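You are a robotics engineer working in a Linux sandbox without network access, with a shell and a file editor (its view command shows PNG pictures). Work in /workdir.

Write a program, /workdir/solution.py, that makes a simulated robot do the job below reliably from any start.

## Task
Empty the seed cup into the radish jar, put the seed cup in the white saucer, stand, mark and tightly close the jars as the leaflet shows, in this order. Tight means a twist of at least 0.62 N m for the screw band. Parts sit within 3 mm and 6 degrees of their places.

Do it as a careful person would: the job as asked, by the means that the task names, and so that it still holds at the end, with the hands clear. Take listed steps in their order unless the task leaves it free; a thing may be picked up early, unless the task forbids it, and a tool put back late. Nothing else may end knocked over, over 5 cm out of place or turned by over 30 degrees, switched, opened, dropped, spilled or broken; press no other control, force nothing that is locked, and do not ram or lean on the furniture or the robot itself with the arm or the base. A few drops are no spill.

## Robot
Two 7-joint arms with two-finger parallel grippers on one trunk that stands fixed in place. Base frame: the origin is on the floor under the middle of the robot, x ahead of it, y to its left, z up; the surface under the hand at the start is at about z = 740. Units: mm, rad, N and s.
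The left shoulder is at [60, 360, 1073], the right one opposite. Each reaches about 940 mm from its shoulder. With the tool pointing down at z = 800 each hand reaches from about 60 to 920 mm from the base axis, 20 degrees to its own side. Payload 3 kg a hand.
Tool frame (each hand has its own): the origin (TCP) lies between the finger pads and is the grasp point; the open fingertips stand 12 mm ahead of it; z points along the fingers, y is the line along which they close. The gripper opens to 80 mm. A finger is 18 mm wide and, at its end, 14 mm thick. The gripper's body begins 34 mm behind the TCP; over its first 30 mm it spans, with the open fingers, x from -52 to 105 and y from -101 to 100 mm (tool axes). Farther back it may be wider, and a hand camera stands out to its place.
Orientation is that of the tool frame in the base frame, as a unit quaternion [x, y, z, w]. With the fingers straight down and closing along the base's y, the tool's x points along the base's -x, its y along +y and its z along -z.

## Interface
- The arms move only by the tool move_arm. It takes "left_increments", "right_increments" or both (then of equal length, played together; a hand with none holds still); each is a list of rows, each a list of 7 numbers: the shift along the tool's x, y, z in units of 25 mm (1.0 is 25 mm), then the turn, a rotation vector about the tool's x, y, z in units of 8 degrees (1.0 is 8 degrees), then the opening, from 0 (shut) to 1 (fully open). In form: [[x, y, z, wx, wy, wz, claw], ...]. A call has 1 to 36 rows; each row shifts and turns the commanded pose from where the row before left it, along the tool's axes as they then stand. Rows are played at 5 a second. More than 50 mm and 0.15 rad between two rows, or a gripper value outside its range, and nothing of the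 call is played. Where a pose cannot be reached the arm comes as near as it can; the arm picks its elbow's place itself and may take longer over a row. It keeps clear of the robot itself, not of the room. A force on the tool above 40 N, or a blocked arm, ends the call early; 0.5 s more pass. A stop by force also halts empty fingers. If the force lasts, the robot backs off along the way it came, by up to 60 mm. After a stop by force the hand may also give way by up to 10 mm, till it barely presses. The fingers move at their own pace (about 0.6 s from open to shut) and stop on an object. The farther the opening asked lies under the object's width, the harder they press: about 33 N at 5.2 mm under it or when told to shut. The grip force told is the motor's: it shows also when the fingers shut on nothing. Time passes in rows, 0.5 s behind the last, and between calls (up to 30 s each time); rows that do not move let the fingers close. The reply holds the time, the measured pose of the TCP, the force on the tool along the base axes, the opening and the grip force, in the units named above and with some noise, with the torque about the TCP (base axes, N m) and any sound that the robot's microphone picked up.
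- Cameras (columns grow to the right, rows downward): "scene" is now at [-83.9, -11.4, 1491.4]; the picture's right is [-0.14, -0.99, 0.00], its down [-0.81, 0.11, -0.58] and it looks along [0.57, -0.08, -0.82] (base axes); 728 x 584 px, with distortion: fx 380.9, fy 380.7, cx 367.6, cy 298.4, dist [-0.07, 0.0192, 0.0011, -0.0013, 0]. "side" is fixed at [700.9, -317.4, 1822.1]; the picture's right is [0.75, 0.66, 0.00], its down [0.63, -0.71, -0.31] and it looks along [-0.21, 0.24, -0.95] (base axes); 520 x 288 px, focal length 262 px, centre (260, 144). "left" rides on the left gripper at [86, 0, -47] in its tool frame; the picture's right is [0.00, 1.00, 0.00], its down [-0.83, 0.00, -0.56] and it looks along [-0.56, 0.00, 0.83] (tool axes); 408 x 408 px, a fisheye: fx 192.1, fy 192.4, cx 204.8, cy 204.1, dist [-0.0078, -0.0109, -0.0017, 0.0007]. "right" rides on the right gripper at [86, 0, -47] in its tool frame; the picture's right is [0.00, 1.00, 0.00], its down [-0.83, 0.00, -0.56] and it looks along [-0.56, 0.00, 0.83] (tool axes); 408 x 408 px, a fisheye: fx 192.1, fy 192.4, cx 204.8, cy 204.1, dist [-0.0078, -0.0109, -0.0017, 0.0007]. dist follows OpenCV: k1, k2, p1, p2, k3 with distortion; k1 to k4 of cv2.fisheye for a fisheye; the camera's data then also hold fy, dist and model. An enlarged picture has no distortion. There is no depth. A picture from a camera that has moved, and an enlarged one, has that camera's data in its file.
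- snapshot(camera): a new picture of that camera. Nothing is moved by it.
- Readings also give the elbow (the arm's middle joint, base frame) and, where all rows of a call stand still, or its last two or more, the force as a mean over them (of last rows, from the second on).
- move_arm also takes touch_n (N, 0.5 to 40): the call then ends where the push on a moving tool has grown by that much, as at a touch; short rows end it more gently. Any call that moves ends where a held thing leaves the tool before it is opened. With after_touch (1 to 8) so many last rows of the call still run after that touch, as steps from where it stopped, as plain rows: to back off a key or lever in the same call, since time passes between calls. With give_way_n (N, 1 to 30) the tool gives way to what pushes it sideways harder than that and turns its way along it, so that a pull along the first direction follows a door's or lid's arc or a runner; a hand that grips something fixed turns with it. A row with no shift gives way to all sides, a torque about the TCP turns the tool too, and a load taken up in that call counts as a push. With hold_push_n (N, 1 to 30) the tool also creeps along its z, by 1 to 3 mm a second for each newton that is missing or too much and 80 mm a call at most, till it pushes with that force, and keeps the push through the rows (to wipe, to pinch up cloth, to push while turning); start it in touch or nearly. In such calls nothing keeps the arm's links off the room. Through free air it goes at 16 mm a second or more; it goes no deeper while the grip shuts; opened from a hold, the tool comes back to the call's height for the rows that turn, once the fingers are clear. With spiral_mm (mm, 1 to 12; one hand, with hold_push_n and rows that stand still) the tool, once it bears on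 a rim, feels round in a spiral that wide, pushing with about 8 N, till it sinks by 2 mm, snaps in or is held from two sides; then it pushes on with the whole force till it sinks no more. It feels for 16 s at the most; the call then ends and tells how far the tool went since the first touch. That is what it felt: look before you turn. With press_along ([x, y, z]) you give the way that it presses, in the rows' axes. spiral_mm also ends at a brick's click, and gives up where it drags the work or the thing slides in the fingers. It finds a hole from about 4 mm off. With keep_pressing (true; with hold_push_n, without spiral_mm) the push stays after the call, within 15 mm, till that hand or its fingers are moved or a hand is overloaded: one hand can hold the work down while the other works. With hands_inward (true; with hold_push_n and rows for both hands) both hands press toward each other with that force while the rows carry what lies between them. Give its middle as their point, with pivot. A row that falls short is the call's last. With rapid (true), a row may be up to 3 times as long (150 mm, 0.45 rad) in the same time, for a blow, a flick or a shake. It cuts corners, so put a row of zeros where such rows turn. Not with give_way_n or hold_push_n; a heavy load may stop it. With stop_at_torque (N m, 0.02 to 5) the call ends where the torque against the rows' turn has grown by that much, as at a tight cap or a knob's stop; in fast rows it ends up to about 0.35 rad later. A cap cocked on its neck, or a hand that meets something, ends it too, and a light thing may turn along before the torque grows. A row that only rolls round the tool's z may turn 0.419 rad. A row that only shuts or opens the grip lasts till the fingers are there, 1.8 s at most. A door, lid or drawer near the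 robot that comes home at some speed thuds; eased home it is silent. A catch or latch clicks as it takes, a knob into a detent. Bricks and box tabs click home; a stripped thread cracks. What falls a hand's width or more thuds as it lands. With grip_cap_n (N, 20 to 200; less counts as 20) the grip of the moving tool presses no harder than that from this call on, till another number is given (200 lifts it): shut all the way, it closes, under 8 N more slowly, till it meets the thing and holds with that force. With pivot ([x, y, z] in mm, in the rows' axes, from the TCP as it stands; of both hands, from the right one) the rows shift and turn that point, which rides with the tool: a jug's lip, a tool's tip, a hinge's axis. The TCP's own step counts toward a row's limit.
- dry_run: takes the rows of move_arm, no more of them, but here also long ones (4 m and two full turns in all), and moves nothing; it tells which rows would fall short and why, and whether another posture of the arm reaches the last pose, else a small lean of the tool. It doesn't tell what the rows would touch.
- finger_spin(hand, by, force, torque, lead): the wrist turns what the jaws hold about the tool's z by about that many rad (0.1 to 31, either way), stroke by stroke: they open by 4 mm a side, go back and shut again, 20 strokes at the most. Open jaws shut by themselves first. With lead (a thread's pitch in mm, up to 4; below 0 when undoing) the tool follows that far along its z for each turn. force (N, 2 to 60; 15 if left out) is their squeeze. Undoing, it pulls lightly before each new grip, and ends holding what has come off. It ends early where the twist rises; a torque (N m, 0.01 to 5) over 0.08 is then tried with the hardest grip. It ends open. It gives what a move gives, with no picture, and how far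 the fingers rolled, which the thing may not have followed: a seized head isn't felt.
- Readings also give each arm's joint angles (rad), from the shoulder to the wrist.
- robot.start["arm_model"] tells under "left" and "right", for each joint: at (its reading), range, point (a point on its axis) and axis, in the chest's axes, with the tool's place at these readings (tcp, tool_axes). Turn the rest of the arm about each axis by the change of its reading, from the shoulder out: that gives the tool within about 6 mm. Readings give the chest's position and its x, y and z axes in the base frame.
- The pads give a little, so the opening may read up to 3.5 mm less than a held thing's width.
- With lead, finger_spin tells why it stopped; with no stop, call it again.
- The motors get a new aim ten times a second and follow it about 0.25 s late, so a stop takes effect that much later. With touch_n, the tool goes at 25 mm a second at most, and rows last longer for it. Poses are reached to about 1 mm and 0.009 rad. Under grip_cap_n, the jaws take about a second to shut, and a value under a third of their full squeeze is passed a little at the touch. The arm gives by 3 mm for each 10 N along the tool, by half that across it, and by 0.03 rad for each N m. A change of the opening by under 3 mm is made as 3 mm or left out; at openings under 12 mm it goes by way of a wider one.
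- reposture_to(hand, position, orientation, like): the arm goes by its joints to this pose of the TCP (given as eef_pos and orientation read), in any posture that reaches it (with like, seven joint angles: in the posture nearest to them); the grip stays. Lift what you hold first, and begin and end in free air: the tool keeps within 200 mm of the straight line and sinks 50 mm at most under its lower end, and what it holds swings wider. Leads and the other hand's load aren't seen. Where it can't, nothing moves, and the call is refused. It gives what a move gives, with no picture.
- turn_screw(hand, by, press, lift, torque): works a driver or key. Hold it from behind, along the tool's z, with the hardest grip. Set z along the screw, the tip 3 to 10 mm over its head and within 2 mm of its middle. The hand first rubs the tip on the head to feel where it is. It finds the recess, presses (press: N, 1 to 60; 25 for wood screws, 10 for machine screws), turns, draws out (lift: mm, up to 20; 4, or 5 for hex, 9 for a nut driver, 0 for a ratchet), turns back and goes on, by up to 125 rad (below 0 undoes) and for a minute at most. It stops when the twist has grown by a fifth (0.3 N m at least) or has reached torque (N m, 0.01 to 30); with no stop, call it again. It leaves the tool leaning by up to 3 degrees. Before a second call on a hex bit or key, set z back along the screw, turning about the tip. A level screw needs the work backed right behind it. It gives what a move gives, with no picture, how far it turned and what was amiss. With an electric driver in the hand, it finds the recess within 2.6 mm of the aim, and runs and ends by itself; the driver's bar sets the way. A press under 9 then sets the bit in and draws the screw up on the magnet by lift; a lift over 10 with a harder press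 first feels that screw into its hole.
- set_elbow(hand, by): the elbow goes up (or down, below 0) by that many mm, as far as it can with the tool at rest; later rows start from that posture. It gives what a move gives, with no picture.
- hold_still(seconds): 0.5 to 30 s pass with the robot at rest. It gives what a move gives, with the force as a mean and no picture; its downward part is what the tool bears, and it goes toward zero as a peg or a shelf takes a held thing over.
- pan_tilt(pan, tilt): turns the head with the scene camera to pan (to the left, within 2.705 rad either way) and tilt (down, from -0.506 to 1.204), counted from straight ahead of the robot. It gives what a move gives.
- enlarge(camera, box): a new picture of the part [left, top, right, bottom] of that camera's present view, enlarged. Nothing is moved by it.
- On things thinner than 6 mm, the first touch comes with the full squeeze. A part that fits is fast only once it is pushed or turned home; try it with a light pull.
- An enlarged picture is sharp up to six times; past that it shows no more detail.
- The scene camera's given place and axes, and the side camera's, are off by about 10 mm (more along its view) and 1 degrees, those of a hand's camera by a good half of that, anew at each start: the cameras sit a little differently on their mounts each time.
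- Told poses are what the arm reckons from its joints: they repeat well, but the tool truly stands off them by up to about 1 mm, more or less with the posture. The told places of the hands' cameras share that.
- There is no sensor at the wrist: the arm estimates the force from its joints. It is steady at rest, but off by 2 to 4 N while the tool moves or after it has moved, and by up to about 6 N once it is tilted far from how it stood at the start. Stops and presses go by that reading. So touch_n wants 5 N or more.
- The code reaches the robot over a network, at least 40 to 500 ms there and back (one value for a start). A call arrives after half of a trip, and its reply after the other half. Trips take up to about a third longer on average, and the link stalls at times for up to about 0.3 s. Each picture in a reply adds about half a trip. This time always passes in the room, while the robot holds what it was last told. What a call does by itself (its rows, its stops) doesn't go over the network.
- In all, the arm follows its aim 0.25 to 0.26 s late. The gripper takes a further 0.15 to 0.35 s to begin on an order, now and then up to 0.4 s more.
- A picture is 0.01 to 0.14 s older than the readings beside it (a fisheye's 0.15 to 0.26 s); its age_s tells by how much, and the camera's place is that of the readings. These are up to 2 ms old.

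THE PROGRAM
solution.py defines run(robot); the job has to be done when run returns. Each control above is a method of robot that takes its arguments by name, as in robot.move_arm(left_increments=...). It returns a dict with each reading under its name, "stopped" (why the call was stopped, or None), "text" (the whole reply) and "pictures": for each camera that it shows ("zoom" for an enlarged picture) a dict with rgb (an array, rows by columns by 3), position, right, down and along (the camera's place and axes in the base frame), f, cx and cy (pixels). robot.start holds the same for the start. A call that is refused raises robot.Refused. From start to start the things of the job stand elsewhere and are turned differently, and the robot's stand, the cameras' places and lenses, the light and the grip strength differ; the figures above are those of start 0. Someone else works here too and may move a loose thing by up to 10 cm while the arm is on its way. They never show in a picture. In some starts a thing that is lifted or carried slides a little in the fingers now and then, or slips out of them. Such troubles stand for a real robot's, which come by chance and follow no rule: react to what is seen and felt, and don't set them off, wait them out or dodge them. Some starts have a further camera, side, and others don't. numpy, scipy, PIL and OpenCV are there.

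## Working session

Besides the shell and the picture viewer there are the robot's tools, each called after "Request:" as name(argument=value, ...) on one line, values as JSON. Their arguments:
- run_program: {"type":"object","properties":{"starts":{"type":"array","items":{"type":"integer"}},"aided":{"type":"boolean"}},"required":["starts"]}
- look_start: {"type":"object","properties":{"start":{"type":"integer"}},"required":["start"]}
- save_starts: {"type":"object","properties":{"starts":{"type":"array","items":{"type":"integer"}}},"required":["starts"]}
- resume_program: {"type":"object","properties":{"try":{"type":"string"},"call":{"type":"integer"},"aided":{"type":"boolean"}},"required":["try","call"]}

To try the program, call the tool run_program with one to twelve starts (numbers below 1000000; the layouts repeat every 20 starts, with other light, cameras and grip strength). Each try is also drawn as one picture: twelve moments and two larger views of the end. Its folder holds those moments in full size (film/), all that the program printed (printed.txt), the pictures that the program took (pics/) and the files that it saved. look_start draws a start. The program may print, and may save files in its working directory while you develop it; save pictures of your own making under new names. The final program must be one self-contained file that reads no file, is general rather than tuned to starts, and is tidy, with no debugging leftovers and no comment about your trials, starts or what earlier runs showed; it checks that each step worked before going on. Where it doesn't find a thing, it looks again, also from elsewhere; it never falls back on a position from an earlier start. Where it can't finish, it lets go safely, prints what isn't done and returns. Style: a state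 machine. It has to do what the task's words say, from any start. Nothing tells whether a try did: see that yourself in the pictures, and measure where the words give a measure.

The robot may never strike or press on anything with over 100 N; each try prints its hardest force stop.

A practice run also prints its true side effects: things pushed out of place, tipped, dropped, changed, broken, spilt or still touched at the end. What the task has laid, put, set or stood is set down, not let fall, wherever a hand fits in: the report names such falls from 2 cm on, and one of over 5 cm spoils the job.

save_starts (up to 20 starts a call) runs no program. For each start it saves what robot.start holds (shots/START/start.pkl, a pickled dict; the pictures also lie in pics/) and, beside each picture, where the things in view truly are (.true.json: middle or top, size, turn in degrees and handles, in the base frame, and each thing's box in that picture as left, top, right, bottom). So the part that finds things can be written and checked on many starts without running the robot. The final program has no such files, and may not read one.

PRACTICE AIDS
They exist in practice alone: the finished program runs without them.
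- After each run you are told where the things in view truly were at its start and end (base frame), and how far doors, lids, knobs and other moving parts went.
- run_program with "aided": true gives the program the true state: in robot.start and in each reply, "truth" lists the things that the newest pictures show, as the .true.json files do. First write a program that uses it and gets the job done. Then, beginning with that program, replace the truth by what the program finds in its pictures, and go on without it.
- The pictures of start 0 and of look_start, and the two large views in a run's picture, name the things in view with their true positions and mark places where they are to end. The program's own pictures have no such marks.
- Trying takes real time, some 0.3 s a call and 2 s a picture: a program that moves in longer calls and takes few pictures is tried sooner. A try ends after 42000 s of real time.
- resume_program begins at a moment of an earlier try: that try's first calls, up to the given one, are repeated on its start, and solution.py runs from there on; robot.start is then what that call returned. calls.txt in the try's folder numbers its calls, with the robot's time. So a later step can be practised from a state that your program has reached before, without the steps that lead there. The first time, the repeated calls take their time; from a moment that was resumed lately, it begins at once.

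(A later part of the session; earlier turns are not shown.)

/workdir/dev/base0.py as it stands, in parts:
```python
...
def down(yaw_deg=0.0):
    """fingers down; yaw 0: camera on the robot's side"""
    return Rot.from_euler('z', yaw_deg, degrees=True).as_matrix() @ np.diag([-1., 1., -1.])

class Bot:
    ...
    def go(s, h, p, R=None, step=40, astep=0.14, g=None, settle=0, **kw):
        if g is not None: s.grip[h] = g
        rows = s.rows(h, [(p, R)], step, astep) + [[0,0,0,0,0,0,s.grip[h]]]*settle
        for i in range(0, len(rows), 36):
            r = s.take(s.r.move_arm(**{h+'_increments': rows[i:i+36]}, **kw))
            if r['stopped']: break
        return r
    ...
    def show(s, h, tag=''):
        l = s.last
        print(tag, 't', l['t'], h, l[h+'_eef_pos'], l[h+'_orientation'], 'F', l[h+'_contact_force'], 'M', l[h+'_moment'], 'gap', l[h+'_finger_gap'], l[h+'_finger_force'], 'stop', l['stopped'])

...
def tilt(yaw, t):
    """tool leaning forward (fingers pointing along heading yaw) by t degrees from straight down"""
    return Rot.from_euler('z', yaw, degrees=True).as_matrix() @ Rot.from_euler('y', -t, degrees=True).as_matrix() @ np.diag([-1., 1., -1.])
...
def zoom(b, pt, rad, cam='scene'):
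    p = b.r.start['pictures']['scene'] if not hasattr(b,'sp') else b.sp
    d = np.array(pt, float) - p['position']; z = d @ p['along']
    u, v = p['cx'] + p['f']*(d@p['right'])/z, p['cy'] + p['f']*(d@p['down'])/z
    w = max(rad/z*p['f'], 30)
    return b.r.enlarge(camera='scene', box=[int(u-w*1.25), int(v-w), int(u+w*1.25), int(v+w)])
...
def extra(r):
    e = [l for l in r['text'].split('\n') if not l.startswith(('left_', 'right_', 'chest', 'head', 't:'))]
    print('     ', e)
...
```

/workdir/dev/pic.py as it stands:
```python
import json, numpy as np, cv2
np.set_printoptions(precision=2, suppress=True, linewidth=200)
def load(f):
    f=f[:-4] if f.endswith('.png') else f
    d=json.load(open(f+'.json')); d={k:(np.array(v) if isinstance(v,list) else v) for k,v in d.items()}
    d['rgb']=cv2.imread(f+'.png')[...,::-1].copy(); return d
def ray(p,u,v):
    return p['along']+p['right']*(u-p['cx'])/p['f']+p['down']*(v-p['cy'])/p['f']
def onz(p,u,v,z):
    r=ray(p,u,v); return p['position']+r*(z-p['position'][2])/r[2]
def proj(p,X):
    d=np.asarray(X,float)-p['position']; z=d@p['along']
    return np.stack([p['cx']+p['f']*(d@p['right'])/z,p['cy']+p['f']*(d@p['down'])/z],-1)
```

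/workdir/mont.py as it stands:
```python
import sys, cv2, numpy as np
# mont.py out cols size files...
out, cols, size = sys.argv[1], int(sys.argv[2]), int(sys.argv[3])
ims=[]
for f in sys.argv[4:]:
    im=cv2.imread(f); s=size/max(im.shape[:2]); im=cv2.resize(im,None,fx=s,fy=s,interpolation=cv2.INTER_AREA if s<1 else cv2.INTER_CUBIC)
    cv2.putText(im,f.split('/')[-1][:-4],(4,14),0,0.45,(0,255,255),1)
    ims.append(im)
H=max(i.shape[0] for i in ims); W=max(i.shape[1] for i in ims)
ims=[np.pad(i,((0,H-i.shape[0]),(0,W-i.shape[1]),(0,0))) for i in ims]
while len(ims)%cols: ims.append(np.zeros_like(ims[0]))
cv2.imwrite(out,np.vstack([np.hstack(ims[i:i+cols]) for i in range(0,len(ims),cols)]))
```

Request:
resume_program(try="005_start2", call=31, aided=true)

```text
start 2: the program ran to its end; ended at 117 s after 37 calls; force stops 0; side effects: lentil jar is still touched; seed band is still touched; picture: runs/006_start2/film.png
truly, at the start (base frame, mm): seed cup middle [563.0, 225.0, 763.0], turned 104.0 degrees; radish jar middle [730.0, 297.0, 798.0], turned 36.0 degrees; cup saucer top [602.0, 336.0, 750.0], turned -88.0 degrees; wooden jar stand middle [617.0, 8.0, 757.0], turned -89.0 degrees; radish marker middle [791.0, -426.0, 770.0], turned -91.0 degrees; sprouting screen middle [573.0, -245.0, 752.0], turned 70.0 degrees; mung jar middle [765.0, 383.0, 798.0], turned -90.0 degrees; mung marker middle [794.0, -266.0, 770.0], turned -91.0 degrees; sprouting screen middle [593.0, -342.0, 752.0], turned -91.0 degrees; lentil jar middle [765.0, 207.0, 798.0], turned -90.0 degrees; lentil marker middle [793.0, -346.0, 770.0], turned -91.0 degrees; sprouting screen middle [610.0, -422.0, 752.0], turned -161.0 degrees; screw band middle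 [656.0, -256.0, 756.0], turned 65.0 degrees; screw band middle [688.0, -344.0, 756.0], turned 89.0 degrees; screw band middle [686.0, -432.0, 756.0], turned 89.0 degrees
truly, at the end (base frame, mm): seed cup middle [563.0, 225.0, 763.0], turned 104.0 degrees; radish jar middle [730.0, 297.0, 798.0], turned 36.0 degrees; cup saucer top [602.0, 336.0, 750.0], turned -88.0 degrees; wooden jar stand middle [617.0, 8.0, 757.0], turned -89.0 degrees; radish marker middle [797.0, -435.0, 770.0], turned -89.0 degrees; sprouting screen middle [635.0, -77.0, 857.0], turned 1.0 degrees; mung jar middle [765.0, 383.0, 798.0], turned -90.0 degrees; mung marker middle [796.0, -275.0, 770.0], turned -89.0 degrees; sprouting screen middle [583.0, -407.0, 752.0], turned 83.0 degrees; lentil jar middle [634.0, -77.0, 804.0], turned -161.0 degrees; lentil marker middle [797.0, -355.0, 770.0], turned -91.0 degrees; sprouting screen middle [620.0, -443.0, 752.0], turned -159.0 degrees; screw band middle [635.0, -77.0, 859.0], turned 126.0 degrees; screw band middle [692.0, -357.0, 756.0], turned 91.0 degrees; screw band middle [692.0, -445.0, 756.0], turned 91.0 degrees; band board middle [697.0, -355.0, 754.0], turned -90.0 degrees
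the tool's z of: [5.236, -1.571]"]
 t 100.6 right [632.9, -76.6, 831.7] [0.868, -0.497, 0.0, -0.001] F [-9.4, -5.8, 27.9] M [0.08, 0.1, 0.01] gap 56.8 25.0 stop None
      ["right joints allow a turn about the tool's z of: [4.189, -2.618]"]
     wooden jar stand [617.0, 8.0, 757.0] -89.0 0 [740.0, 774.0]
     sprouting screen [633.0, -77.0, 857.0] 177.0 0 [851.0, 864.0]
     lentil jar [633.0, -77.0, 804.0] 15.0 0 [752.0, 857.0]
     screw band [633.0, -77.0, 856.0] 78.0 0 [845.0, 866.0]
 t 103.4 right [633.7, -76.6, 831.6] [-0.503, 0.864, 0.001, 0.004] F [-7.9, -6.5, 27.2] M [0.21, -0.06, -0.02] gap 56.6 25.2 stop None
      ["right joints allow a turn about the tool's z of: [3.142, -3.665]"]
     wooden jar stand [617.0, 8.0, 757.0] -89.0 0 [740.0, 774.0]
     sprouting screen [633.0, -77.0, 857.0] 117.0 0 [851.0, 864.0]
     lentil jar [633.0, -77.0, 804.0] -45.0 0 [752.0, 857.0]
     screw band [634.0, -77.0, 856.0] 18.0 0 [845.0, 866.0]
 t 106.3 right [633.7, -76.6, 831.7] [-0.003, 1.0, 0.0, 0.004] F [-8.4, -4.4, 27.7] M [0.19, -0.15, 0.02] gap 56.6 25.2 stop None
      ["right joints allow a turn about the tool's z of: [2.094, -4.712]"]
     wooden jar stand [617.0, 8.0, 757.0] -89.0 0 [740.0, 774.0]
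     sprouting screen [633.0, -76.0, 857.0] 57.0 0 [851.0, 864.0]
     lentil jar [633.0, -77.0, 804.0] -104.0 0 [752.0, 857.0]
     screw band [633.0, -77.0, 856.0] -42.0 0 [845.0, 866.0]
 t 109.2 right [633.6, -77.3, 831.8] [0.498, 0.867, -0.002, 0.002] F [-9.4, -5.6, 27.4] M [-0.18, 0.08, 0.07] gap 56.6 24.5 stop None
      ["right joints allow a turn about the tool's z of: [1.047, -5.76]"]
     wooden jar stand [617.0, 8.0, 757.0] -89.0 0 [740.0, 774.0]
     sprouting screen [634.0, -77.0, 857.0] -3.0 0 [851.0, 864.0]
     lentil jar [633.0, -77.0, 804.0] -164.0 0 [752.0, 857.0]
     screw band [633.0, -77.0, 856.0] -102.0 0 [845.0, 866.0]
 t 111.9 right [633.9, -77.6, 831.7] [0.5, 0.866, -0.002, 0.002] F [0.0, -0.4, -0.1] M [0.16, -0.18, -0.14] gap 67.6 0.1 stop None
      ["right joints allow a turn about the tool's z of: [1.047, -5.76]"]
 t 114.9 right [634.8, -77.8, 834.7] [1.0, -0.001, 0.002, 0.001] F [-8.3, -8.2, 37.4] M [-0.02, -0.14, -0.35] gap 67.6 0.1 stop None
      ["right joints allow a turn about the tool's z of: [5.236, -1.571]"]
 t 116.8 right [634.5, -77.3, 834.9] [1.0, -0.003, 0.003, -0.001] F [-7.6, -6.3, 36.4] M [0.06, -0.07, -0.33] gap 57.4 27.2 stop None
      ["right joints allow a turn about the tool's z of: [5.236, -1.571]"]
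```

```bash
cd /workdir; cat runs/006_start2/printed.txt | cut -c1-260 | grep -v "jar stand" | sed 's/"right joints allow[^"]*"//' | head -70; python3 mont.py pics/m.png 4 400 $(ls runs/006_start2/pics/*zoom.png | tail -12)
```

```text
 t 58.6 right [632.6, -77.8, 867.6] [0.0, 1.0, 0.002, -0.002] F [-1.0, -1.1, 4.8] M [0.02, -0.27, -0.1] gap 55.7 26.9 stop None
      []
 t 62.1 right [632.4, -78.2, 867.9] [1.0, 0.003, -0.003, 0.003] F [-1.7, -2.4, 4.1] M [-0.14, -0.3, -0.28] gap 55.7 26.5 stop None
      []
     sprouting screen [633.0, -78.0, 858.0] -111.0 1 [851.0, 865.0]
     lentil jar [632.0, -78.0, 805.0] 87.0 1 [752.0, 858.0]
     screw band [632.0, -78.0, 862.0] -114.0 1 [851.0, 873.0]
 t 65.0 right [632.9, -77.5, 866.4] [0.867, -0.498, -0.001, 0.004] F [-2.3, -1.6, 11.1] M [-0.1, 0.04, -0.19] gap 55.7 27.1 stop None
      []
     sprouting screen [634.0, -78.0, 858.0] -116.0 0 [851.0, 864.0]
     lentil jar [633.0, -78.0, 805.0] 83.0 0 [752.0, 857.0]
     screw band [633.0, -78.0, 861.0] -174.0 0 [851.0, 872.0]
 t 67.8 right [633.4, -78.5, 865.5] [-0.503, 0.864, 0.004, -0.002] F [0.4, -1.0, 9.3] M [0.02, 0.07, -0.23] gap 55.7 27.0 stop None
      []
     sprouting screen [634.0, -78.0, 858.0] -119.0 0 [851.0, 864.0]
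     lentil jar [634.0, -78.0, 805.0] 79.0 0 [752.0, 857.0]
     screw band [633.0, -78.0, 860.0] 127.0 0 [850.0, 871.0]
 t 70.6 right [633.0, -77.7, 864.7] [-0.004, 1.0, 0.003, 0.0] F [-0.3, -1.8, 9.7] M [0.39, -0.21, -0.16] gap 55.7 27.9 stop None
      []
     sprouting screen [634.0, -78.0, 858.0] -120.0 0 [851.0, 864.0]
     lentil jar [633.0, -78.0, 805.0] 78.0 0 [752.0, 857.0]
     screw band [633.0, -78.0, 860.0] 67.0 0 [849.0, 870.0]
 t 73.5 right [632.8, -77.5, 863.9] [0.499, 0.867, 0.003, 0.0] F [-0.8, -1.0, 10.0] M [0.17, -0.18, -0.16] gap 55.7 27.1 stop None
      []
     sprouting screen [634.0, -78.0, 858.0] -124.0 0 [851.0, 864.0]
     lentil jar [633.0, -78.0, 805.0] 74.0 0 [752.0, 857.0]
     screw band [633.0, -78.0, 859.0] 6.0 1 [848.0, 870.0]
 t 75.7 right [632.7, -77.7, 863.9] [0.497, 0.868, 0.003, 0.0] F [0.2, -1.3, -0.5] M [0.12, -0.08, -0.09] gap 67.6 0.0 stop None
      []
 t 78.5 right [632.6, -77.4, 859.4] [1.0, 0.003, -0.001, 0.001] F [-0.7, -1.3, 0.0] M [0.2, -0.31, -0.23] gap 67.6 0.0 stop None
      []
 t 80.4 right [632.6, -78.2, 858.8] [1.0, -0.002, -0.001, 0.001] F [-1.0, -1.1, -0.7] M [0.2, -0.26, -0.18] gap 55.7 26.9 stop None
      []
 t 82.8 right [633.9, -77.2, 857.6] [0.865, -0.502, 0.002, -0.001] F [-6.2, -4.3, 28.6] M [0.07, -0.35, -0.11] gap 55.7 27.2 stop None
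      []
     sprouting screen [634.0, -77.0, 857.0] -127.0 0 [851.0, 864.0]
     lentil jar [633.0, -77.0, 804.0] 71.0 0 [752.0, 857.0]
     screw band [634.0, -77.0, 858.0] -53.0 0 [848.0, 869.0]
 t 85.7 right [634.1, -76.6, 852.6] [-0.499, 0.866, 0.002, 0.004] F [-5.7, -5.2, 28.6] M [0.13, -0.08, -0.36] gap 54.9 24.4 stop None
      []
     sprouting screen [634.0, -77.0, 858.0] -128.0 1 [851.0, 864.0]
     lentil jar [634.0, -77.0, 805.0] 71.0 1 [752.0, 857.0]
     screw band [634.0, -77.0, 857.0] -109.0 0 [847.0, 868.0]
 t 88.5 right [634.0, -76.6, 851.7] [0.001, 1.0, 0.001, 0.006] F [-6.1, -4.1, 27.9] M [-0.07, -0.15, -0.06] gap 54.9 24.9 stop None
      []
     sprouting screen [634.0, -77.0, 858.0] -128.0 1 [851.0, 864.0]
     lentil jar [634.0, -77.0, 805.0] 70.0 1 [752.0, 857.0]
     screw band [634.0, -77.0, 857.0] -169.0 1 [846.0, 867.0]
 t 91.3 right [633.4, -76.8, 849.1] [0.497, 0.868, 0.003, 0.001] F [-5.4, -3.4, 27.5] M [0.03, -0.03, -0.07] gap 54.9 24.8 stop None
      []
     sprouting screen [634.0, -77.0, 857.0] -129.0 0 [851.0, 864.0]
     lentil jar [634.0, -77.0, 804.0] 69.0 0 [752.0, 857.0]
     screw band [634.0, -77.0, 856.0] 132.0 0 [845.0, 866.0]
 t 94.0 right [633.7, -77.0, 849.2] [0.498, 0.867, 0.003, 0.0] F [-0.3, -1.3, 0.9] M [0.13, -0.28, -0.11] gap 68.0 0.0 stop None
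      []
 t 96.8 right [631.9, -77.6, 834.5] [1.0, 0.004, 0.001, -0.002] F [-0.2, -1.3, 0.0] M [0.33, -0.18, -0.14] gap 68.0 0.1 stop None
      []
 t 98.2 right [632.0, -77.8, 834.4] [1.0, 0.0, 0.0, -0.002] F [-0.5, -1.1, 0.1] M [0.34, -0.23, -0.09] gap 57.6 27.1 stop None
      []
 t 100.6 right [632.9, -76.6, 831.7] [0.868, -0.497, 0.0, -0.001] F [-9.4, -5.8, 27.9] M [0.08, 0.1, 0.01] gap 56.8 25.0 stop None
      []
     sprouting screen [633.0, -77.0, 857.0] 177.0 0 [851.0, 864.0]
     lentil jar [633.0, -77.0, 804.0] 15.0 0 [752.0, 857.0]
     screw band [633.0, -77.0, 856.0] 78.0 0 [845.0, 866.0]
 t 103.4 right [633.7, -76.6, 831.6] [-0.503, 0.864, 0.001, 0.004] F [-7.9, -6.5, 27.2] M [0.21, -0.06, -0.02] gap 56.6 25.2 stop None
      []
     sprouting screen [633.0, -77.0, 857.0] 117.0 0 [851.0, 864.0]
     lentil jar [633.0, -77.0, 804.0] -45.0 0 [752.0, 857.0]
     screw band [634.0, -77.0, 856.0] 18.0 0 [845.0, 866.0]
 t 106.3 right [633.7, -76.6, 831.7] [-0.003, 1.0, 0.0, 0.004] F [-8.4, -4.4, 27.7] M [0.19, -0.15, 0.02] gap 56.6 25.2 stop None
```

View /workdir/pics/m.png

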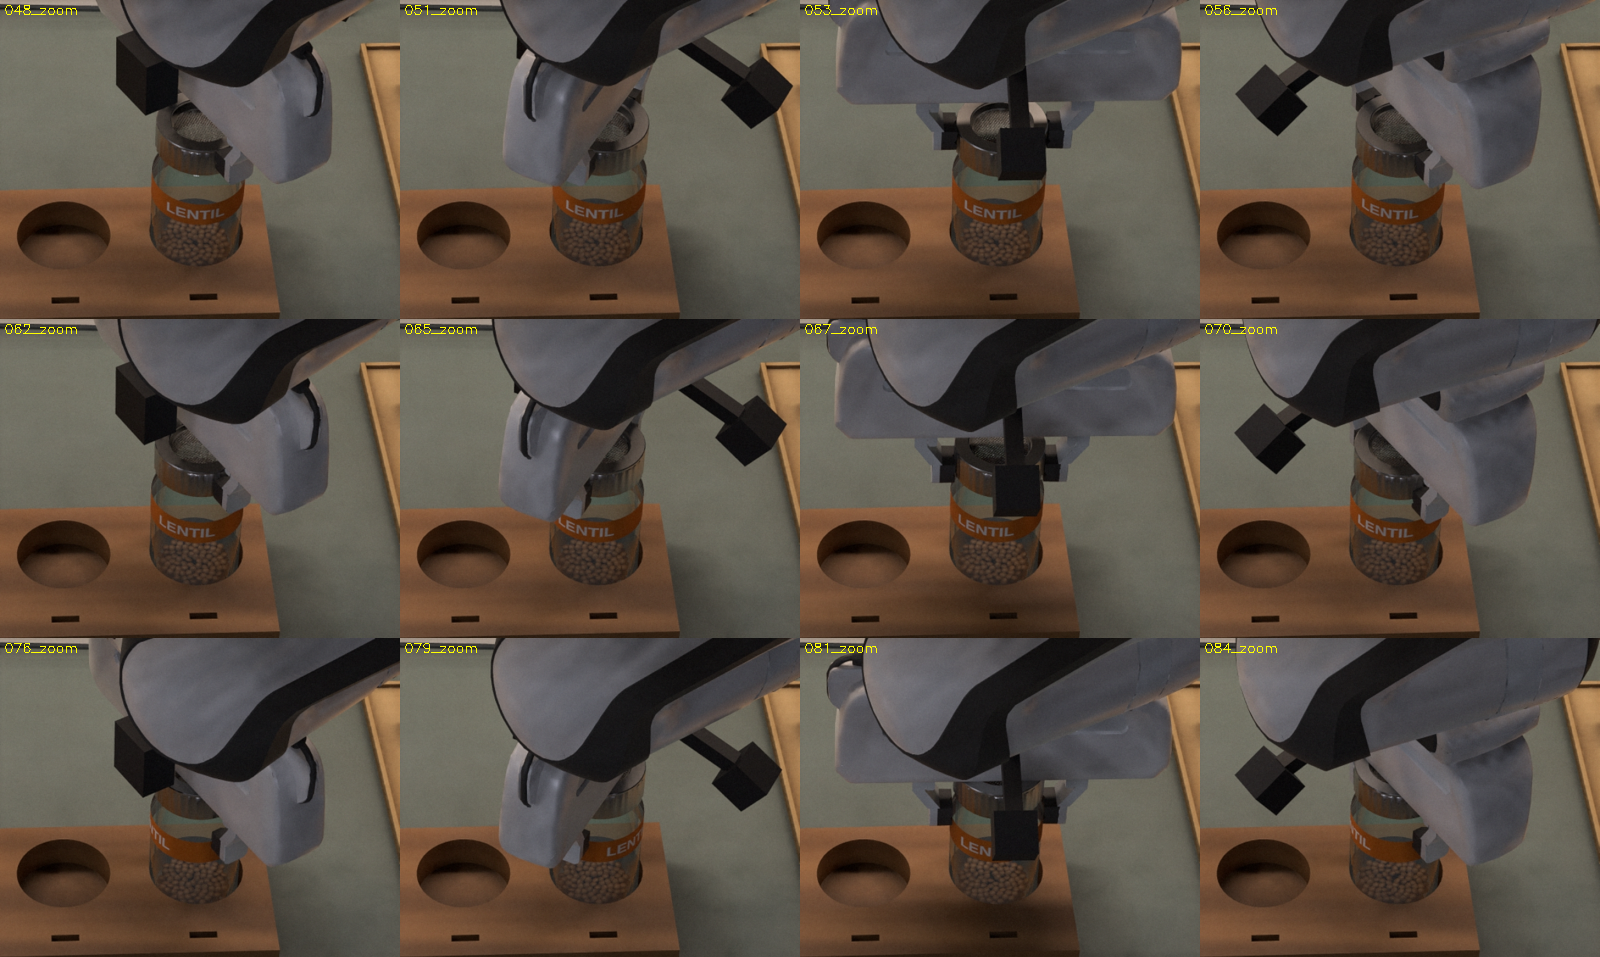

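```bash
cd /workdir
cat dev/base0.py > solution.py; cat >> solution.py <<'EOF'
def run(robot):
    b = Bot(robot)
    sp = robot.start['pictures']['scene']
    b.go('left', [450, 450, 1100], down(0))
    P = np.array([520, -60, 1000.])
    d = P - sp['position']; d /= np.linalg.norm(d)
    side = np.cross(d, [0, 0, 1.]); side /= np.linalg.norm(side)   # to the right
    z = -side
    x = -d; R1 = np.stack([x, np.cross(z, x), z], 1)
    y = d; R2 = np.stack([np.cross(y, z), y, z], 1)
    if R2[2, 0] < 0: R2 = R2 @ np.diag([-1, -1, 1.])
    for R in (R1, R2):
        b.go('right', P, R, settle=2); b.show('right'); extra(b.last)
        zoom(b, P - 90*z, 150); zoom(b, P - 20*z, 70)
    b.go('right', [520, -60, 950], down(0))
    for t in (50, 65, 80):
        b.go('right', [480, -60, 830], tilt(0, t), settle=2); b.show('right', 'tilt %d' % t)
        b.go('right', [480, -60, 740], tilt(0, t), step=2.6, touch_n=6); b.show('right', 'touch'); extra(b.last)
        b.go('right', [480, -60, 830], None)
EOF
```

```text
(no output)
```

Request:
run_program(starts=[0], aided=true)

```text
start 0: the program ran to its end; ended at 49 s after 17 calls; force stops 0; side effects: none; picture: runs/007_start0/film.png
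truly, at the start (base frame, mm): seed cup middle [577.0, 205.0, 763.0], turned -165.0 degrees; radish jar middle [665.0, 206.0, 798.0], turned -93.0 degrees; cup saucer top [623.0, 370.0, 750.0], turned 101.0 degrees; wooden jar stand middle [697.0, -4.0, 757.0], turned -82.0 degrees; radish marker middle [745.0, -395.0, 770.0], turned -90.0 degrees; sprouting screen middle [545.0, -227.0, 752.0], turned -90.0 degrees; mung jar middle [775.0, 306.0, 798.0], turned -93.0 degrees; mung marker middle [745.0, -235.0, 770.0], turned -90.0 degrees; sprouting screen middle [532.0, -308.0, 752.0], turned -18.0 degrees; lentil jar middle [560.0, 81.0, 792.0], turned 84.0 degrees; lentil marker middle [745.0, -315.0, 770.0], turned -90.0 degrees; sprouting screen middle [514.0, -426.0, 752.0], turned -171.0 degrees; screw band middle [640.0, -227.0, 756.0], turned 90.0 degrees; screw band middle [694.0, -339.0, 756.0], turned 178.0 degrees; screw band middle [617.0, -395.0, 756.0], turned 173.0 degrees; jar board middle [661.0, 295.0, 745.0], turned -88.0 degrees
truly, at the end (base frame, mm): seed cup middle [577.0, 205.0, 763.0], turned -165.0 degrees; radish jar middle [665.0, 206.0, 798.0], turned -93.0 degrees; cup saucer top [623.0, 370.0, 750.0], turned 101.0 degrees; wooden jar stand middle [697.0, -4.0, 757.0], turned -82.0 degrees; radish marker middle [745.0, -395.0, 770.0], turned -90.0 degrees; sprouting screen middle [545.0, -227.0, 752.0], turned -90.0 degrees; mung jar middle [775.0, 306.0, 798.0], turned -93.0 degrees; mung marker middle [745.0, -235.0, 770.0], turned -90.0 degrees; sprouting screen middle [532.0, -308.0, 752.0], turned -18.0 degrees; lentil jar middle [560.0, 81.0, 792.0], turned 84.0 degrees; lentil marker middle [745.0, -315.0, 770.0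], turned -90.0 degrees; sprouting screen middle [514.0, -426.0, 752.0], turned -171.0 degrees; screw band middle [640.0, -227.0, 756.0], turned 90.0 degrees; screw band middle [694.0, -339.0, 756.0], turned 178.0 degrees; screw band middle [617.0, -395.0, 756.0], turned 173.0 degrees; band board middle [645.0, -315.0, 754.0], turned -90.0 degrees
 t 6.7 right [520.2, -60.0, 1000.1] [0.264, 0.656, 0.675, -0.21] F [1.9, 2.2, -0.2] M [-0.28, -0.03, 0.36] gap 80.0 0.0 stop None
      ["right joints allow a turn about the tool's z of: [2.443, -3.142]"]
 t 11.0 right [520.1, -59.5, 1000.0] [0.649, 0.281, 0.33, -0.626] F [1.9, 2.2, 0.0] M [-0.18, 0.14, 0.3] gap 80.0 0.1 stop None
      ["right joints allow a turn about the tool's z of: [0.873, -4.712]"]
tilt 50 t 19.6 right [480.0, -59.3, 830.7] [0.003, 0.906, 0.002, 0.423] F [2.8, 1.3, 0.9] M [-0.22, 0.13, 0.23] gap 80.0 0.0 stop None
touch t 26.6 right [480.4, -59.3, 754.7] [-0.001, 0.906, 0.0, 0.423] F [1.0, 1.1, 0.2] M [-0.15, -0.21, 0.24] gap 80.0 0.2 stop stopped in row 31 (right hand): the force on the tool changed by as much as was asked; the commanded pose now lies on the row's line, as far along as the tool got
      ["right joints allow a turn about the tool's z of: [1.396, -5.934]", "stopped in row 31 (right hand): the force on the tool changed by as much as was asked; the commanded pose now lies on the row's line, as far along as the tool got"]
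tilt 65 t 29.3 right [480.1, -59.3, 830.2] [0.0, 0.843, 0.001, 0.537] F [1.9, 1.7, -0.6] M [-0.33, -0.04, 0.03] gap 80.0 0.0 stop None
touch t 36.5 right [480.7, -59.7, 753.2] [0.001, 0.843, -0.001, 0.537] F [1.5, 1.1, 2.2] M [-0.3, -0.1, 0.35] gap 80.0 0.1 stop stopped in row 32 (right hand): the force on the tool changed by as much as was asked; the commanded pose now lies on the row's line, as far along as the tool got
      ["right joints allow a turn about the tool's z of: [1.047, -5.76]", "stopped in row 32 (right hand): the force on the tool changed by as much as was asked; the commanded pose now lies on the row's line, as far along as the tool got"]
tilt 80 t 39.2 right [479.4, -60.1, 829.7] [0.002, 0.765, -0.002, 0.644] F [2.7, 0.5, 0.0] M [-0.34, -0.15, 0.28] gap 80.0 0.2 stop None
touch t 47.8 right [480.1, -59.3, 802.2] [0.002, 0.765, -0.002, 0.644] F [1.0, 1.8, 1.0] M [-0.24, -0.18, 0.16] gap 80.0 0.0 stop None
      ["right joints allow a turn about the tool's z of: [1.396, 0.0]"]
```

```bash
cd /workdir; python3 - <<'EOF'
import sys, glob; sys.path.insert(0,'dev')
from pic import *
from scipy.spatial.transform import Rotation as Rot
fs=sorted(glob.glob('runs/007_start0/pics/*zoom.png'))
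Q=[[0.264, 0.656, 0.675, -0.21]]*2+[[0.649, 0.281, 0.33, -0.626]]*2
ims=[]
for i,(f,q) in enumerate(zip(fs,Q)):
    p=load(f); R=Rot.from_quat(q).as_matrix(); P=np.array([520,-60,1000.])
    im=np.clip(p['rgb']*1.5,0,255).astype(np.uint8)
    ax=1 if i<2 else 0
    st=20 if i%2==0 else 10
    for a in range(-120,121,st):
        for z in range(-240,21,st):
            X=np.zeros(3); X[ax]=a; X[2]=z
            u,v=proj(p,P+R@X); cv2.circle(im,(int(u),int(v)),2 if (a==0 or z==0) else 1,(255,0,0) if (a==0 or z==0) else (255,255,0),-1)
    ims.append(cv2.resize(im,(728,584)))
cv2.imwrite('pics/m.png',np.vstack([np.hstack(ims[:2]),np.hstack(ims[2:])])[...,::-1])
EOF
```

```text
(no output)
```

View /workdir/pics/m.png

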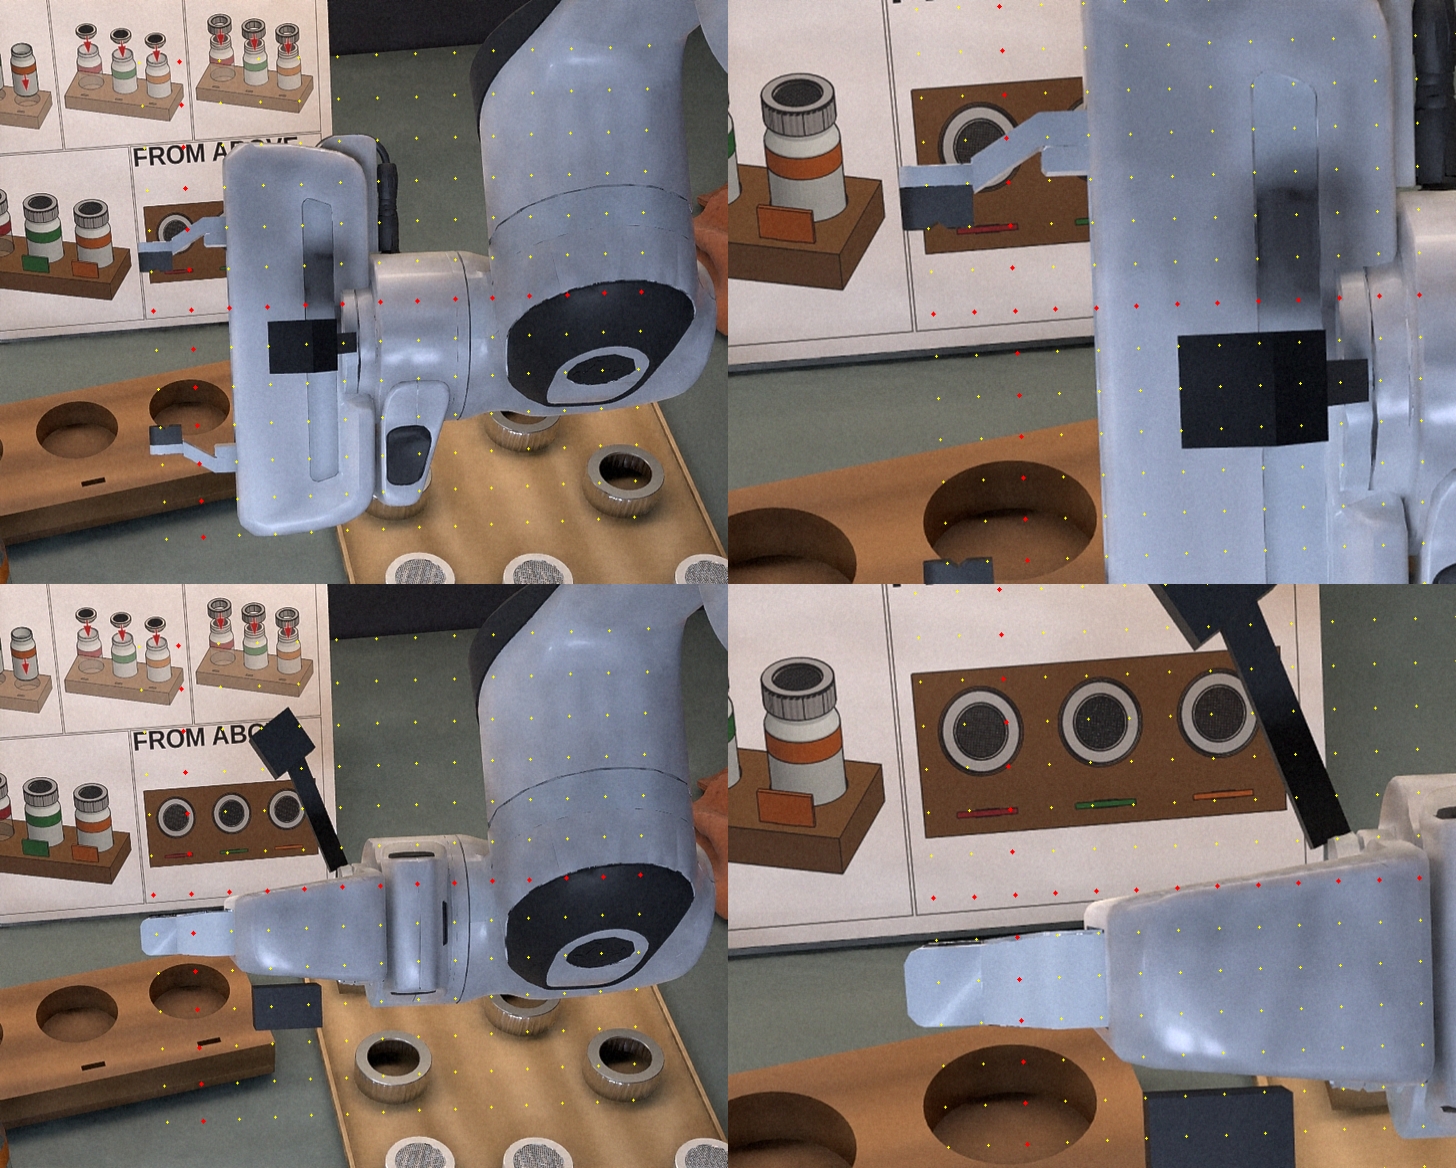

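```bash
cd /workdir
cat > dev/base1.py <<'EOF'
import numpy as np, cv2, pickle
from scipy.spatial.transform import Rotation as Rot
np.set_printoptions(precision=2, suppress=True, linewidth=200)
def Rz(d): return Rot.from_euler('z', d, degrees=True).as_matrix()
def Ry(d): return Rot.from_euler('y', d, degrees=True).as_matrix()
def tilt(yaw, t=0):
    return Rz(yaw) @ Ry(-t) @ np.diag([-1., 1., -1.])
def Z(p, z): return np.array([p[0], p[1], z], float)
class Bot:
    def __init__(s, robot, grip=None):
        s.r = robot; s.last = dict(robot.start); s.grip = grip or {'left': 1.0, 'right': 1.0}
        if 'left_eef_pos' not in s.last: s.take(robot.hold_still(seconds=0.5))
        s.cmd = {h: s.pose(h) for h in ('left', 'right')}
        s.sp = robot.start['pictures'].get('scene') or robot.snapshot(camera='scene')['pictures']['scene']
    def take(s, r):
        s.last.update(r); return r
    def pose(s, h):
        return np.array(s.last[h+'_eef_pos'], float), Rot.from_quat(s.last[h+'_orientation']).as_matrix()
    def sync(s, h): s.cmd[h] = s.pose(h)
    def rows(s, h, pts, step=40, astep=0.14):
        p, R = s.cmd[h]; out = []; g = s.grip[h]
        for q, Q in pts:
            q = np.array(q, float); Q = R if Q is None else Q
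            rv = Rot.from_matrix(R.T @ Q).as_rotvec()
            n = int(max(1, np.ceil(np.linalg.norm(q-p)/step), np.ceil(np.linalg.norm(rv)/astep)))
            d = (q-p)/n; dR = Rot.from_rotvec(rv/n).as_matrix()
            for i in range(n):
                out.append(list(R.T @ d/25) + list(np.degrees(rv/n)/8) + [g]); R = R @ dR
            p = q
        return [[float(x) for x in r] for r in out], (p, R)
    def path(s, h, pts, step=40, astep=0.14, g=None, settle=0, **kw):
        if g is not None: s.grip[h] = g
        rows, end = s.rows(h, pts, step, astep); rows += [[0,0,0,0,0,0,s.grip[h]]]*settle
        for i in range(0, len(rows), 36):
            r = s.take(s.r.move_arm(**{h+'_increments': rows[i:i+36]}, **kw))
            if r['stopped']: break
        s.cmd[h] = s.pose(h) if r['stopped'] else end
        return r
    def go(s, h, p, R=None, **kw): return s.path(h, [(p, R)], **kw)
    def jaw(s, h, g, n=1, **kw):
        s.grip[h] = g
        return s.take(s.r.move_arm(**{h+'_increments': [[0,0,0,0,0,0,g]]*n}, **kw))
    def show(s, h, tag=''):
        l = s.last; p, R = s.pose(h); q, Q = s.cmd[h]
        print(tag, 't', l['t'], h, p, 'err', p-q, round(np.degrees(Rot.from_matrix(R@Q.T).magnitude()),1), 'F', l[h+'_contact_force'], 'M', l[h+'_moment'], 'gap', l[h+'_finger_gap'], l[h+'_finger_force'], 'q', l[h+'_joint angles'], (l['stopped'] or '')[:90])
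        e = [x for x in l['text'].split('\n') if not x.startswith(('left_', 'right_', 'chest', 'head', 't:', 'stopped in')) and 'joints allow' not in x]
        if e: print('     ', e)
def zoom(b, pt, rad):
    p = b.sp
    d = np.array(pt, float) - p['position']; z = d @ p['along']
    u, v = p['cx'] + p['f']*(d@p['right'])/z, p['cy'] + p['f']*(d@p['down'])/z
    w = max(rad/z*p['f'], 30)
    return b.r.enlarge(camera='scene', box=[int(u-w*1.25), int(v-w), int(u+w*1.25), int(v+w)])
def tr(r, *names):
    for t in r['truth']:
        if any(n in t['name'] for n in names): print('    ', t['name'], t.get('centre'), t['yaw'], t.get('tilt'), t.get('foot_top_z'), {k:v for k,v in t.items() if k not in ('name','centre','size','yaw','tilt','foot_top_z')} or '')
EOF
cat dev/base1.py > solution.py; cat >> solution.py <<'EOF'
def run(robot):
    b = Bot(robot); h = 'left'
    # start 2
    C = np.array([563, 225, 746.]); J = np.array([730, 297, 851.]); t = 50
    # camera on the upper side: heading hd  <=> tilt(hd+180, -t)
    b.path(h, [(Z(C, 1000), tilt(80)), (Z(C, 950), tilt(180, -t))]); b.show(h)
    b.go(h, Z(C, 800)); b.go(h, Z(C, 768), step=8, settle=1, touch_n=8); b.show(h, 'at cup')
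    b.jaw(h, 0); b.show(h, 'grip')
    b.go(h, Z(C, 900), step=20); robot.snapshot(camera=h)
    # pour toward heading hd
    hd = 85
    def pose(th):
        R = Rz(hd) @ Ry(th)
        lip = R @ np.array([20, 0, 12.])
        hgt = np.interp(th, [0, 30, 60, 80, 130], [42, 28, 14, 7, 6]); back = np.interp(th, [0, 60, 90, 130], [-12, -10, -9, -5])
        return J + Rz(hd) @ [back, 0, hgt] - lip, tilt(hd+180, -(t-th))
    p, R = pose(0)
    b.path(h, [(Z(C, 920), tilt(225, -t)), (Z(p, 920), R), (p, R)], astep=0.1); b.show(h, 'over jar')
    for a0, a1 in ((0, 50), (50, 70), (70, 90), (90, 105), (105, 120), (120, 130)):
        b.path(h, [pose(a) for a in np.arange(a0+2.5, a1+.1, 2.5)], settle=3); b.show(h, 'pour %d' % a1)
        r = zoom(b, J, 90); tr(r, 'cup', 'radish jar', 'seed'); robot.snapshot(camera=h)
    b.path(h, [pose(a) for a in np.arange(125, -.1, -5)], settle=3); b.show(h, 'back')
    robot.snapshot(camera=h)
    # stand: grip the web, lift, turn
    b.go(h, Z(p, 1000)); b.go(h, [500, 450, 1000])
    h = 'right'
    a = np.radians(-89); u = np.array([np.cos(a), np.sin(a), 0]); n = np.array([-u[1], u[0], 0])
    c = np.array([617, 8, 0.]); G = c + 14*n + 43*u
    b.go(h, Z(G, 900), tilt(1), g=0.55); b.go(h, Z(G, 800)); b.go(h, Z(G, 767), step=8, touch_n=8); b.show(h, 'web')
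    b.jaw(h, 0); b.show(h, 'grip')
    b.go(h, Z(G, 787), step=5, settle=4); b.show(h, 'lifted'); r = zoom(b, Z(c, 770), 170); tr(r, 'stand')
    c2 = c + [70, 0, 0]
    b.path(h, [(Z(c + (c2-c)*k/10 + Rz(7*k) @ (G-c), 787), tilt(1+7*k)) for k in range(1, 11)], settle=2); b.show(h, 'turned'); r = zoom(b, Z(c2, 770), 170); tr(r, 'stand')
    b.go(h, Z(b.cmd[h][0], 766), step=3); b.jaw(h, 0.55); b.go(h, Z(b.cmd[h][0], 900)); r = zoom(b, Z(c2, 770), 170); tr(r, 'stand')
EOF
```

```text
(no output)
```

Request:
run_program(starts=[2], aided=true)

```text
start 2: the program ran to its end; ended at 68 s after 41 calls; force stops 0; side effects: radish cup is still touched; picture: runs/008_start2/film.png
truly, at the start (base frame, mm): seed cup middle [563.0, 225.0, 763.0], turned 104.0 degrees; radish jar middle [730.0, 297.0, 798.0], turned 36.0 degrees; cup saucer top [602.0, 336.0, 750.0], turned -88.0 degrees; wooden jar stand middle [617.0, 8.0, 757.0], turned -89.0 degrees; radish marker middle [791.0, -426.0, 770.0], turned -91.0 degrees; sprouting screen middle [573.0, -245.0, 752.0], turned 70.0 degrees; mung jar middle [765.0, 383.0, 798.0], turned -90.0 degrees; mung marker middle [794.0, -266.0, 770.0], turned -91.0 degrees; sprouting screen middle [593.0, -342.0, 752.0], turned -91.0 degrees; lentil jar middle [765.0, 207.0, 798.0], turned -90.0 degrees; lentil marker middle [793.0, -346.0, 770.0], turned -91.0 degrees; sprouting screen middle [610.0, -422.0, 752.0], turned -161.0 degrees; screw band middle [656.0, -256.0, 756.0], turned 65.0 degrees; screw band middle [688.0, -344.0, 756.0], turned 89.0 degrees; screw band middle [686.0, -432.0, 756.0], turned 89.0 degrees
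truly, at the end (base frame, mm): seed cup middle [467.0, 514.0, 1027.0], turned 146.0 degrees; radish jar middle [730.0, 297.0, 798.0], turned 36.0 degrees; cup saucer top [602.0, 336.0, 750.0], turned -88.0 degrees; wooden jar stand middle [687.0, 9.0, 757.0], turned -19.0 degrees; sprouting screen middle [573.0, -245.0, 752.0], turned 70.0 degrees; mung jar middle [765.0, 383.0, 798.0], turned -90.0 degrees; mung marker middle [794.0, -266.0, 770.0], turned -91.0 degrees; sprouting screen middle [593.0, -342.0, 752.0], turned -91.0 degrees; lentil jar middle [765.0, 207.0, 798.0], turned -90.0 degrees; lentil marker middle [793.0, -346.0, 770.0], turned -91.0 degrees; sprouting screen middle [610.0, -422.0, 752.0], turned -161.0 degrees; screw band middle [656.0, -256.0, 756.0], turned 65.0 degrees; screw band middle [688.0, -344.0, 756.0], turned 89.0 degrees; screw band middle [686.0, -432.0, 756.0], turned 89.0 degrees; leaflet middle [1002.0, -16.0, 873.0], turned -93.0 degrees; jar board middle [695.0, 295.0, 745.0], turned -90.0 degrees
 [730.0, 297.0, 798.0] 36.0 0 [746.0, 851.0] 
     cup saucer None -88.0 None None {'top': [602.0, 336.0, 750.0]}
pour 105 t 32.4 left [544.7 239.5 906.5] err [-184.09  -43.64   26.58] 82.9 F [0.5, -2.6, 1.0] M [0.26, 0.06, -0.02] gap 38.4 27.2 q [-2.47, -0.435, 2.829, 1.941, 2.876, -0.574, 1.361] 
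     seed cup [543.0, 238.0, 902.0] 144.0 31 [876.0, 927.0] 
     radish jar [730.0, 297.0, 798.0] 36.0 0 [746.0, 851.0] 
     cup saucer None -88.0 None None {'top': [602.0, 336.0, 750.0]}
pour 120 t 35.9 left [539.1 239.5 908.1] err [-190.34  -51.13   27.58] 95.2 F [-0.8, -2.5, 0.1] M [0.41, -0.22, -0.17] gap 38.4 27.4 q [-2.468, -0.415, 2.831, 1.965, 2.875, -0.567, 1.367] 
     seed cup [538.0, 237.0, 903.0] 144.0 31 [878.0, 928.0] 
     radish jar [730.0, 297.0, 798.0] 36.0 0 [746.0, 851.0] 
     cup saucer None -88.0 None None {'top': [602.0, 336.0, 750.0]}
pour 130 t 38.9 left [535.7 239.3 909.1] err [-194.18  -56.37   29.07] 103.8 F [-1.0, -1.9, 0.3] M [0.23, 0.0, -0.09] gap 38.4 26.7 q [-2.473, -0.41, 2.838, 1.97, 2.878, -0.574, 1.363] 
     seed cup [534.0, 237.0, 904.0] 144.0 32 [879.0, 930.0] 
     radish jar [730.0, 297.0, 798.0] 36.0 0 [746.0, 851.0] 
     cup saucer None -88.0 None None {'top': [602.0, 336.0, 750.0]}
back t 42.8 left [543.7 242.7 889.4] err [-183.51  -22.42    8.4 ] 45.5 F [-1.6, -3.2, 0.2] M [0.07, -0.07, 0.03] gap 38.4 27.2 q [-1.449, -1.286, 2.033, 2.047, 2.841, -0.407, 2.093] 
      ['left hand out of reach, approached as far as the arm can: row 11 (row 11: joint 5, 7 at its end (1 is at the shoulder); short by 3.0 mm and 0.07 rad)']
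web t 54.2 right [631.2 -34.2 767.6] err [-0.55  0.55  0.6 ] 0.1 F [-1.2, -1.1, 1.4] M [0.0, -0.41, -0.21] gap 44.1 0.1 q [0.346, 0.789, 0.182, 1.745, -0.216, 0.627, 0.635] 
grip t 55.6 right [631.4 -34.7 767.6] err [-0.35  0.05  0.6 ] 0.1 F [-0.3, -1.6, 1.4] M [-0.01, -0.44, -0.21] gap 26.0 26.8 q [0.346, 0.789, 0.182, 1.745, -0.216, 0.627, 0.635] 
lifted t 57.9 right [631.3 -34.6 787.1] err [-0.45  0.15  0.1 ] 0.4 F [-1.3, -0.4, -6.8] M [-0.34, -0.32, -0.29] gap 26.0 27.0 q [0.346, 0.747, 0.183, 1.758, -0.213, 0.656, 0.637] 
     wooden jar stand [617.0, 8.0, 776.0] -89.0 0 [758.0, 794.0] 
turned t 61.5 right [732.2   6.9 787.4] err [-0.02 -0.34  0.4 ] 0.5 F [-2.0, -0.4, -5.6] M [0.12, -0.77, -0.17] gap 26.0 27.4 q [0.264, 1.119, 0.38, 1.105, -0.408, 0.986, -0.562] 
     wooden jar stand [687.0, 8.0, 777.0] -19.0 0 [760.0, 794.0] 
     wooden jar stand [687.0, 9.0, 757.0] -19.0 0 [740.0, 774.0]
```

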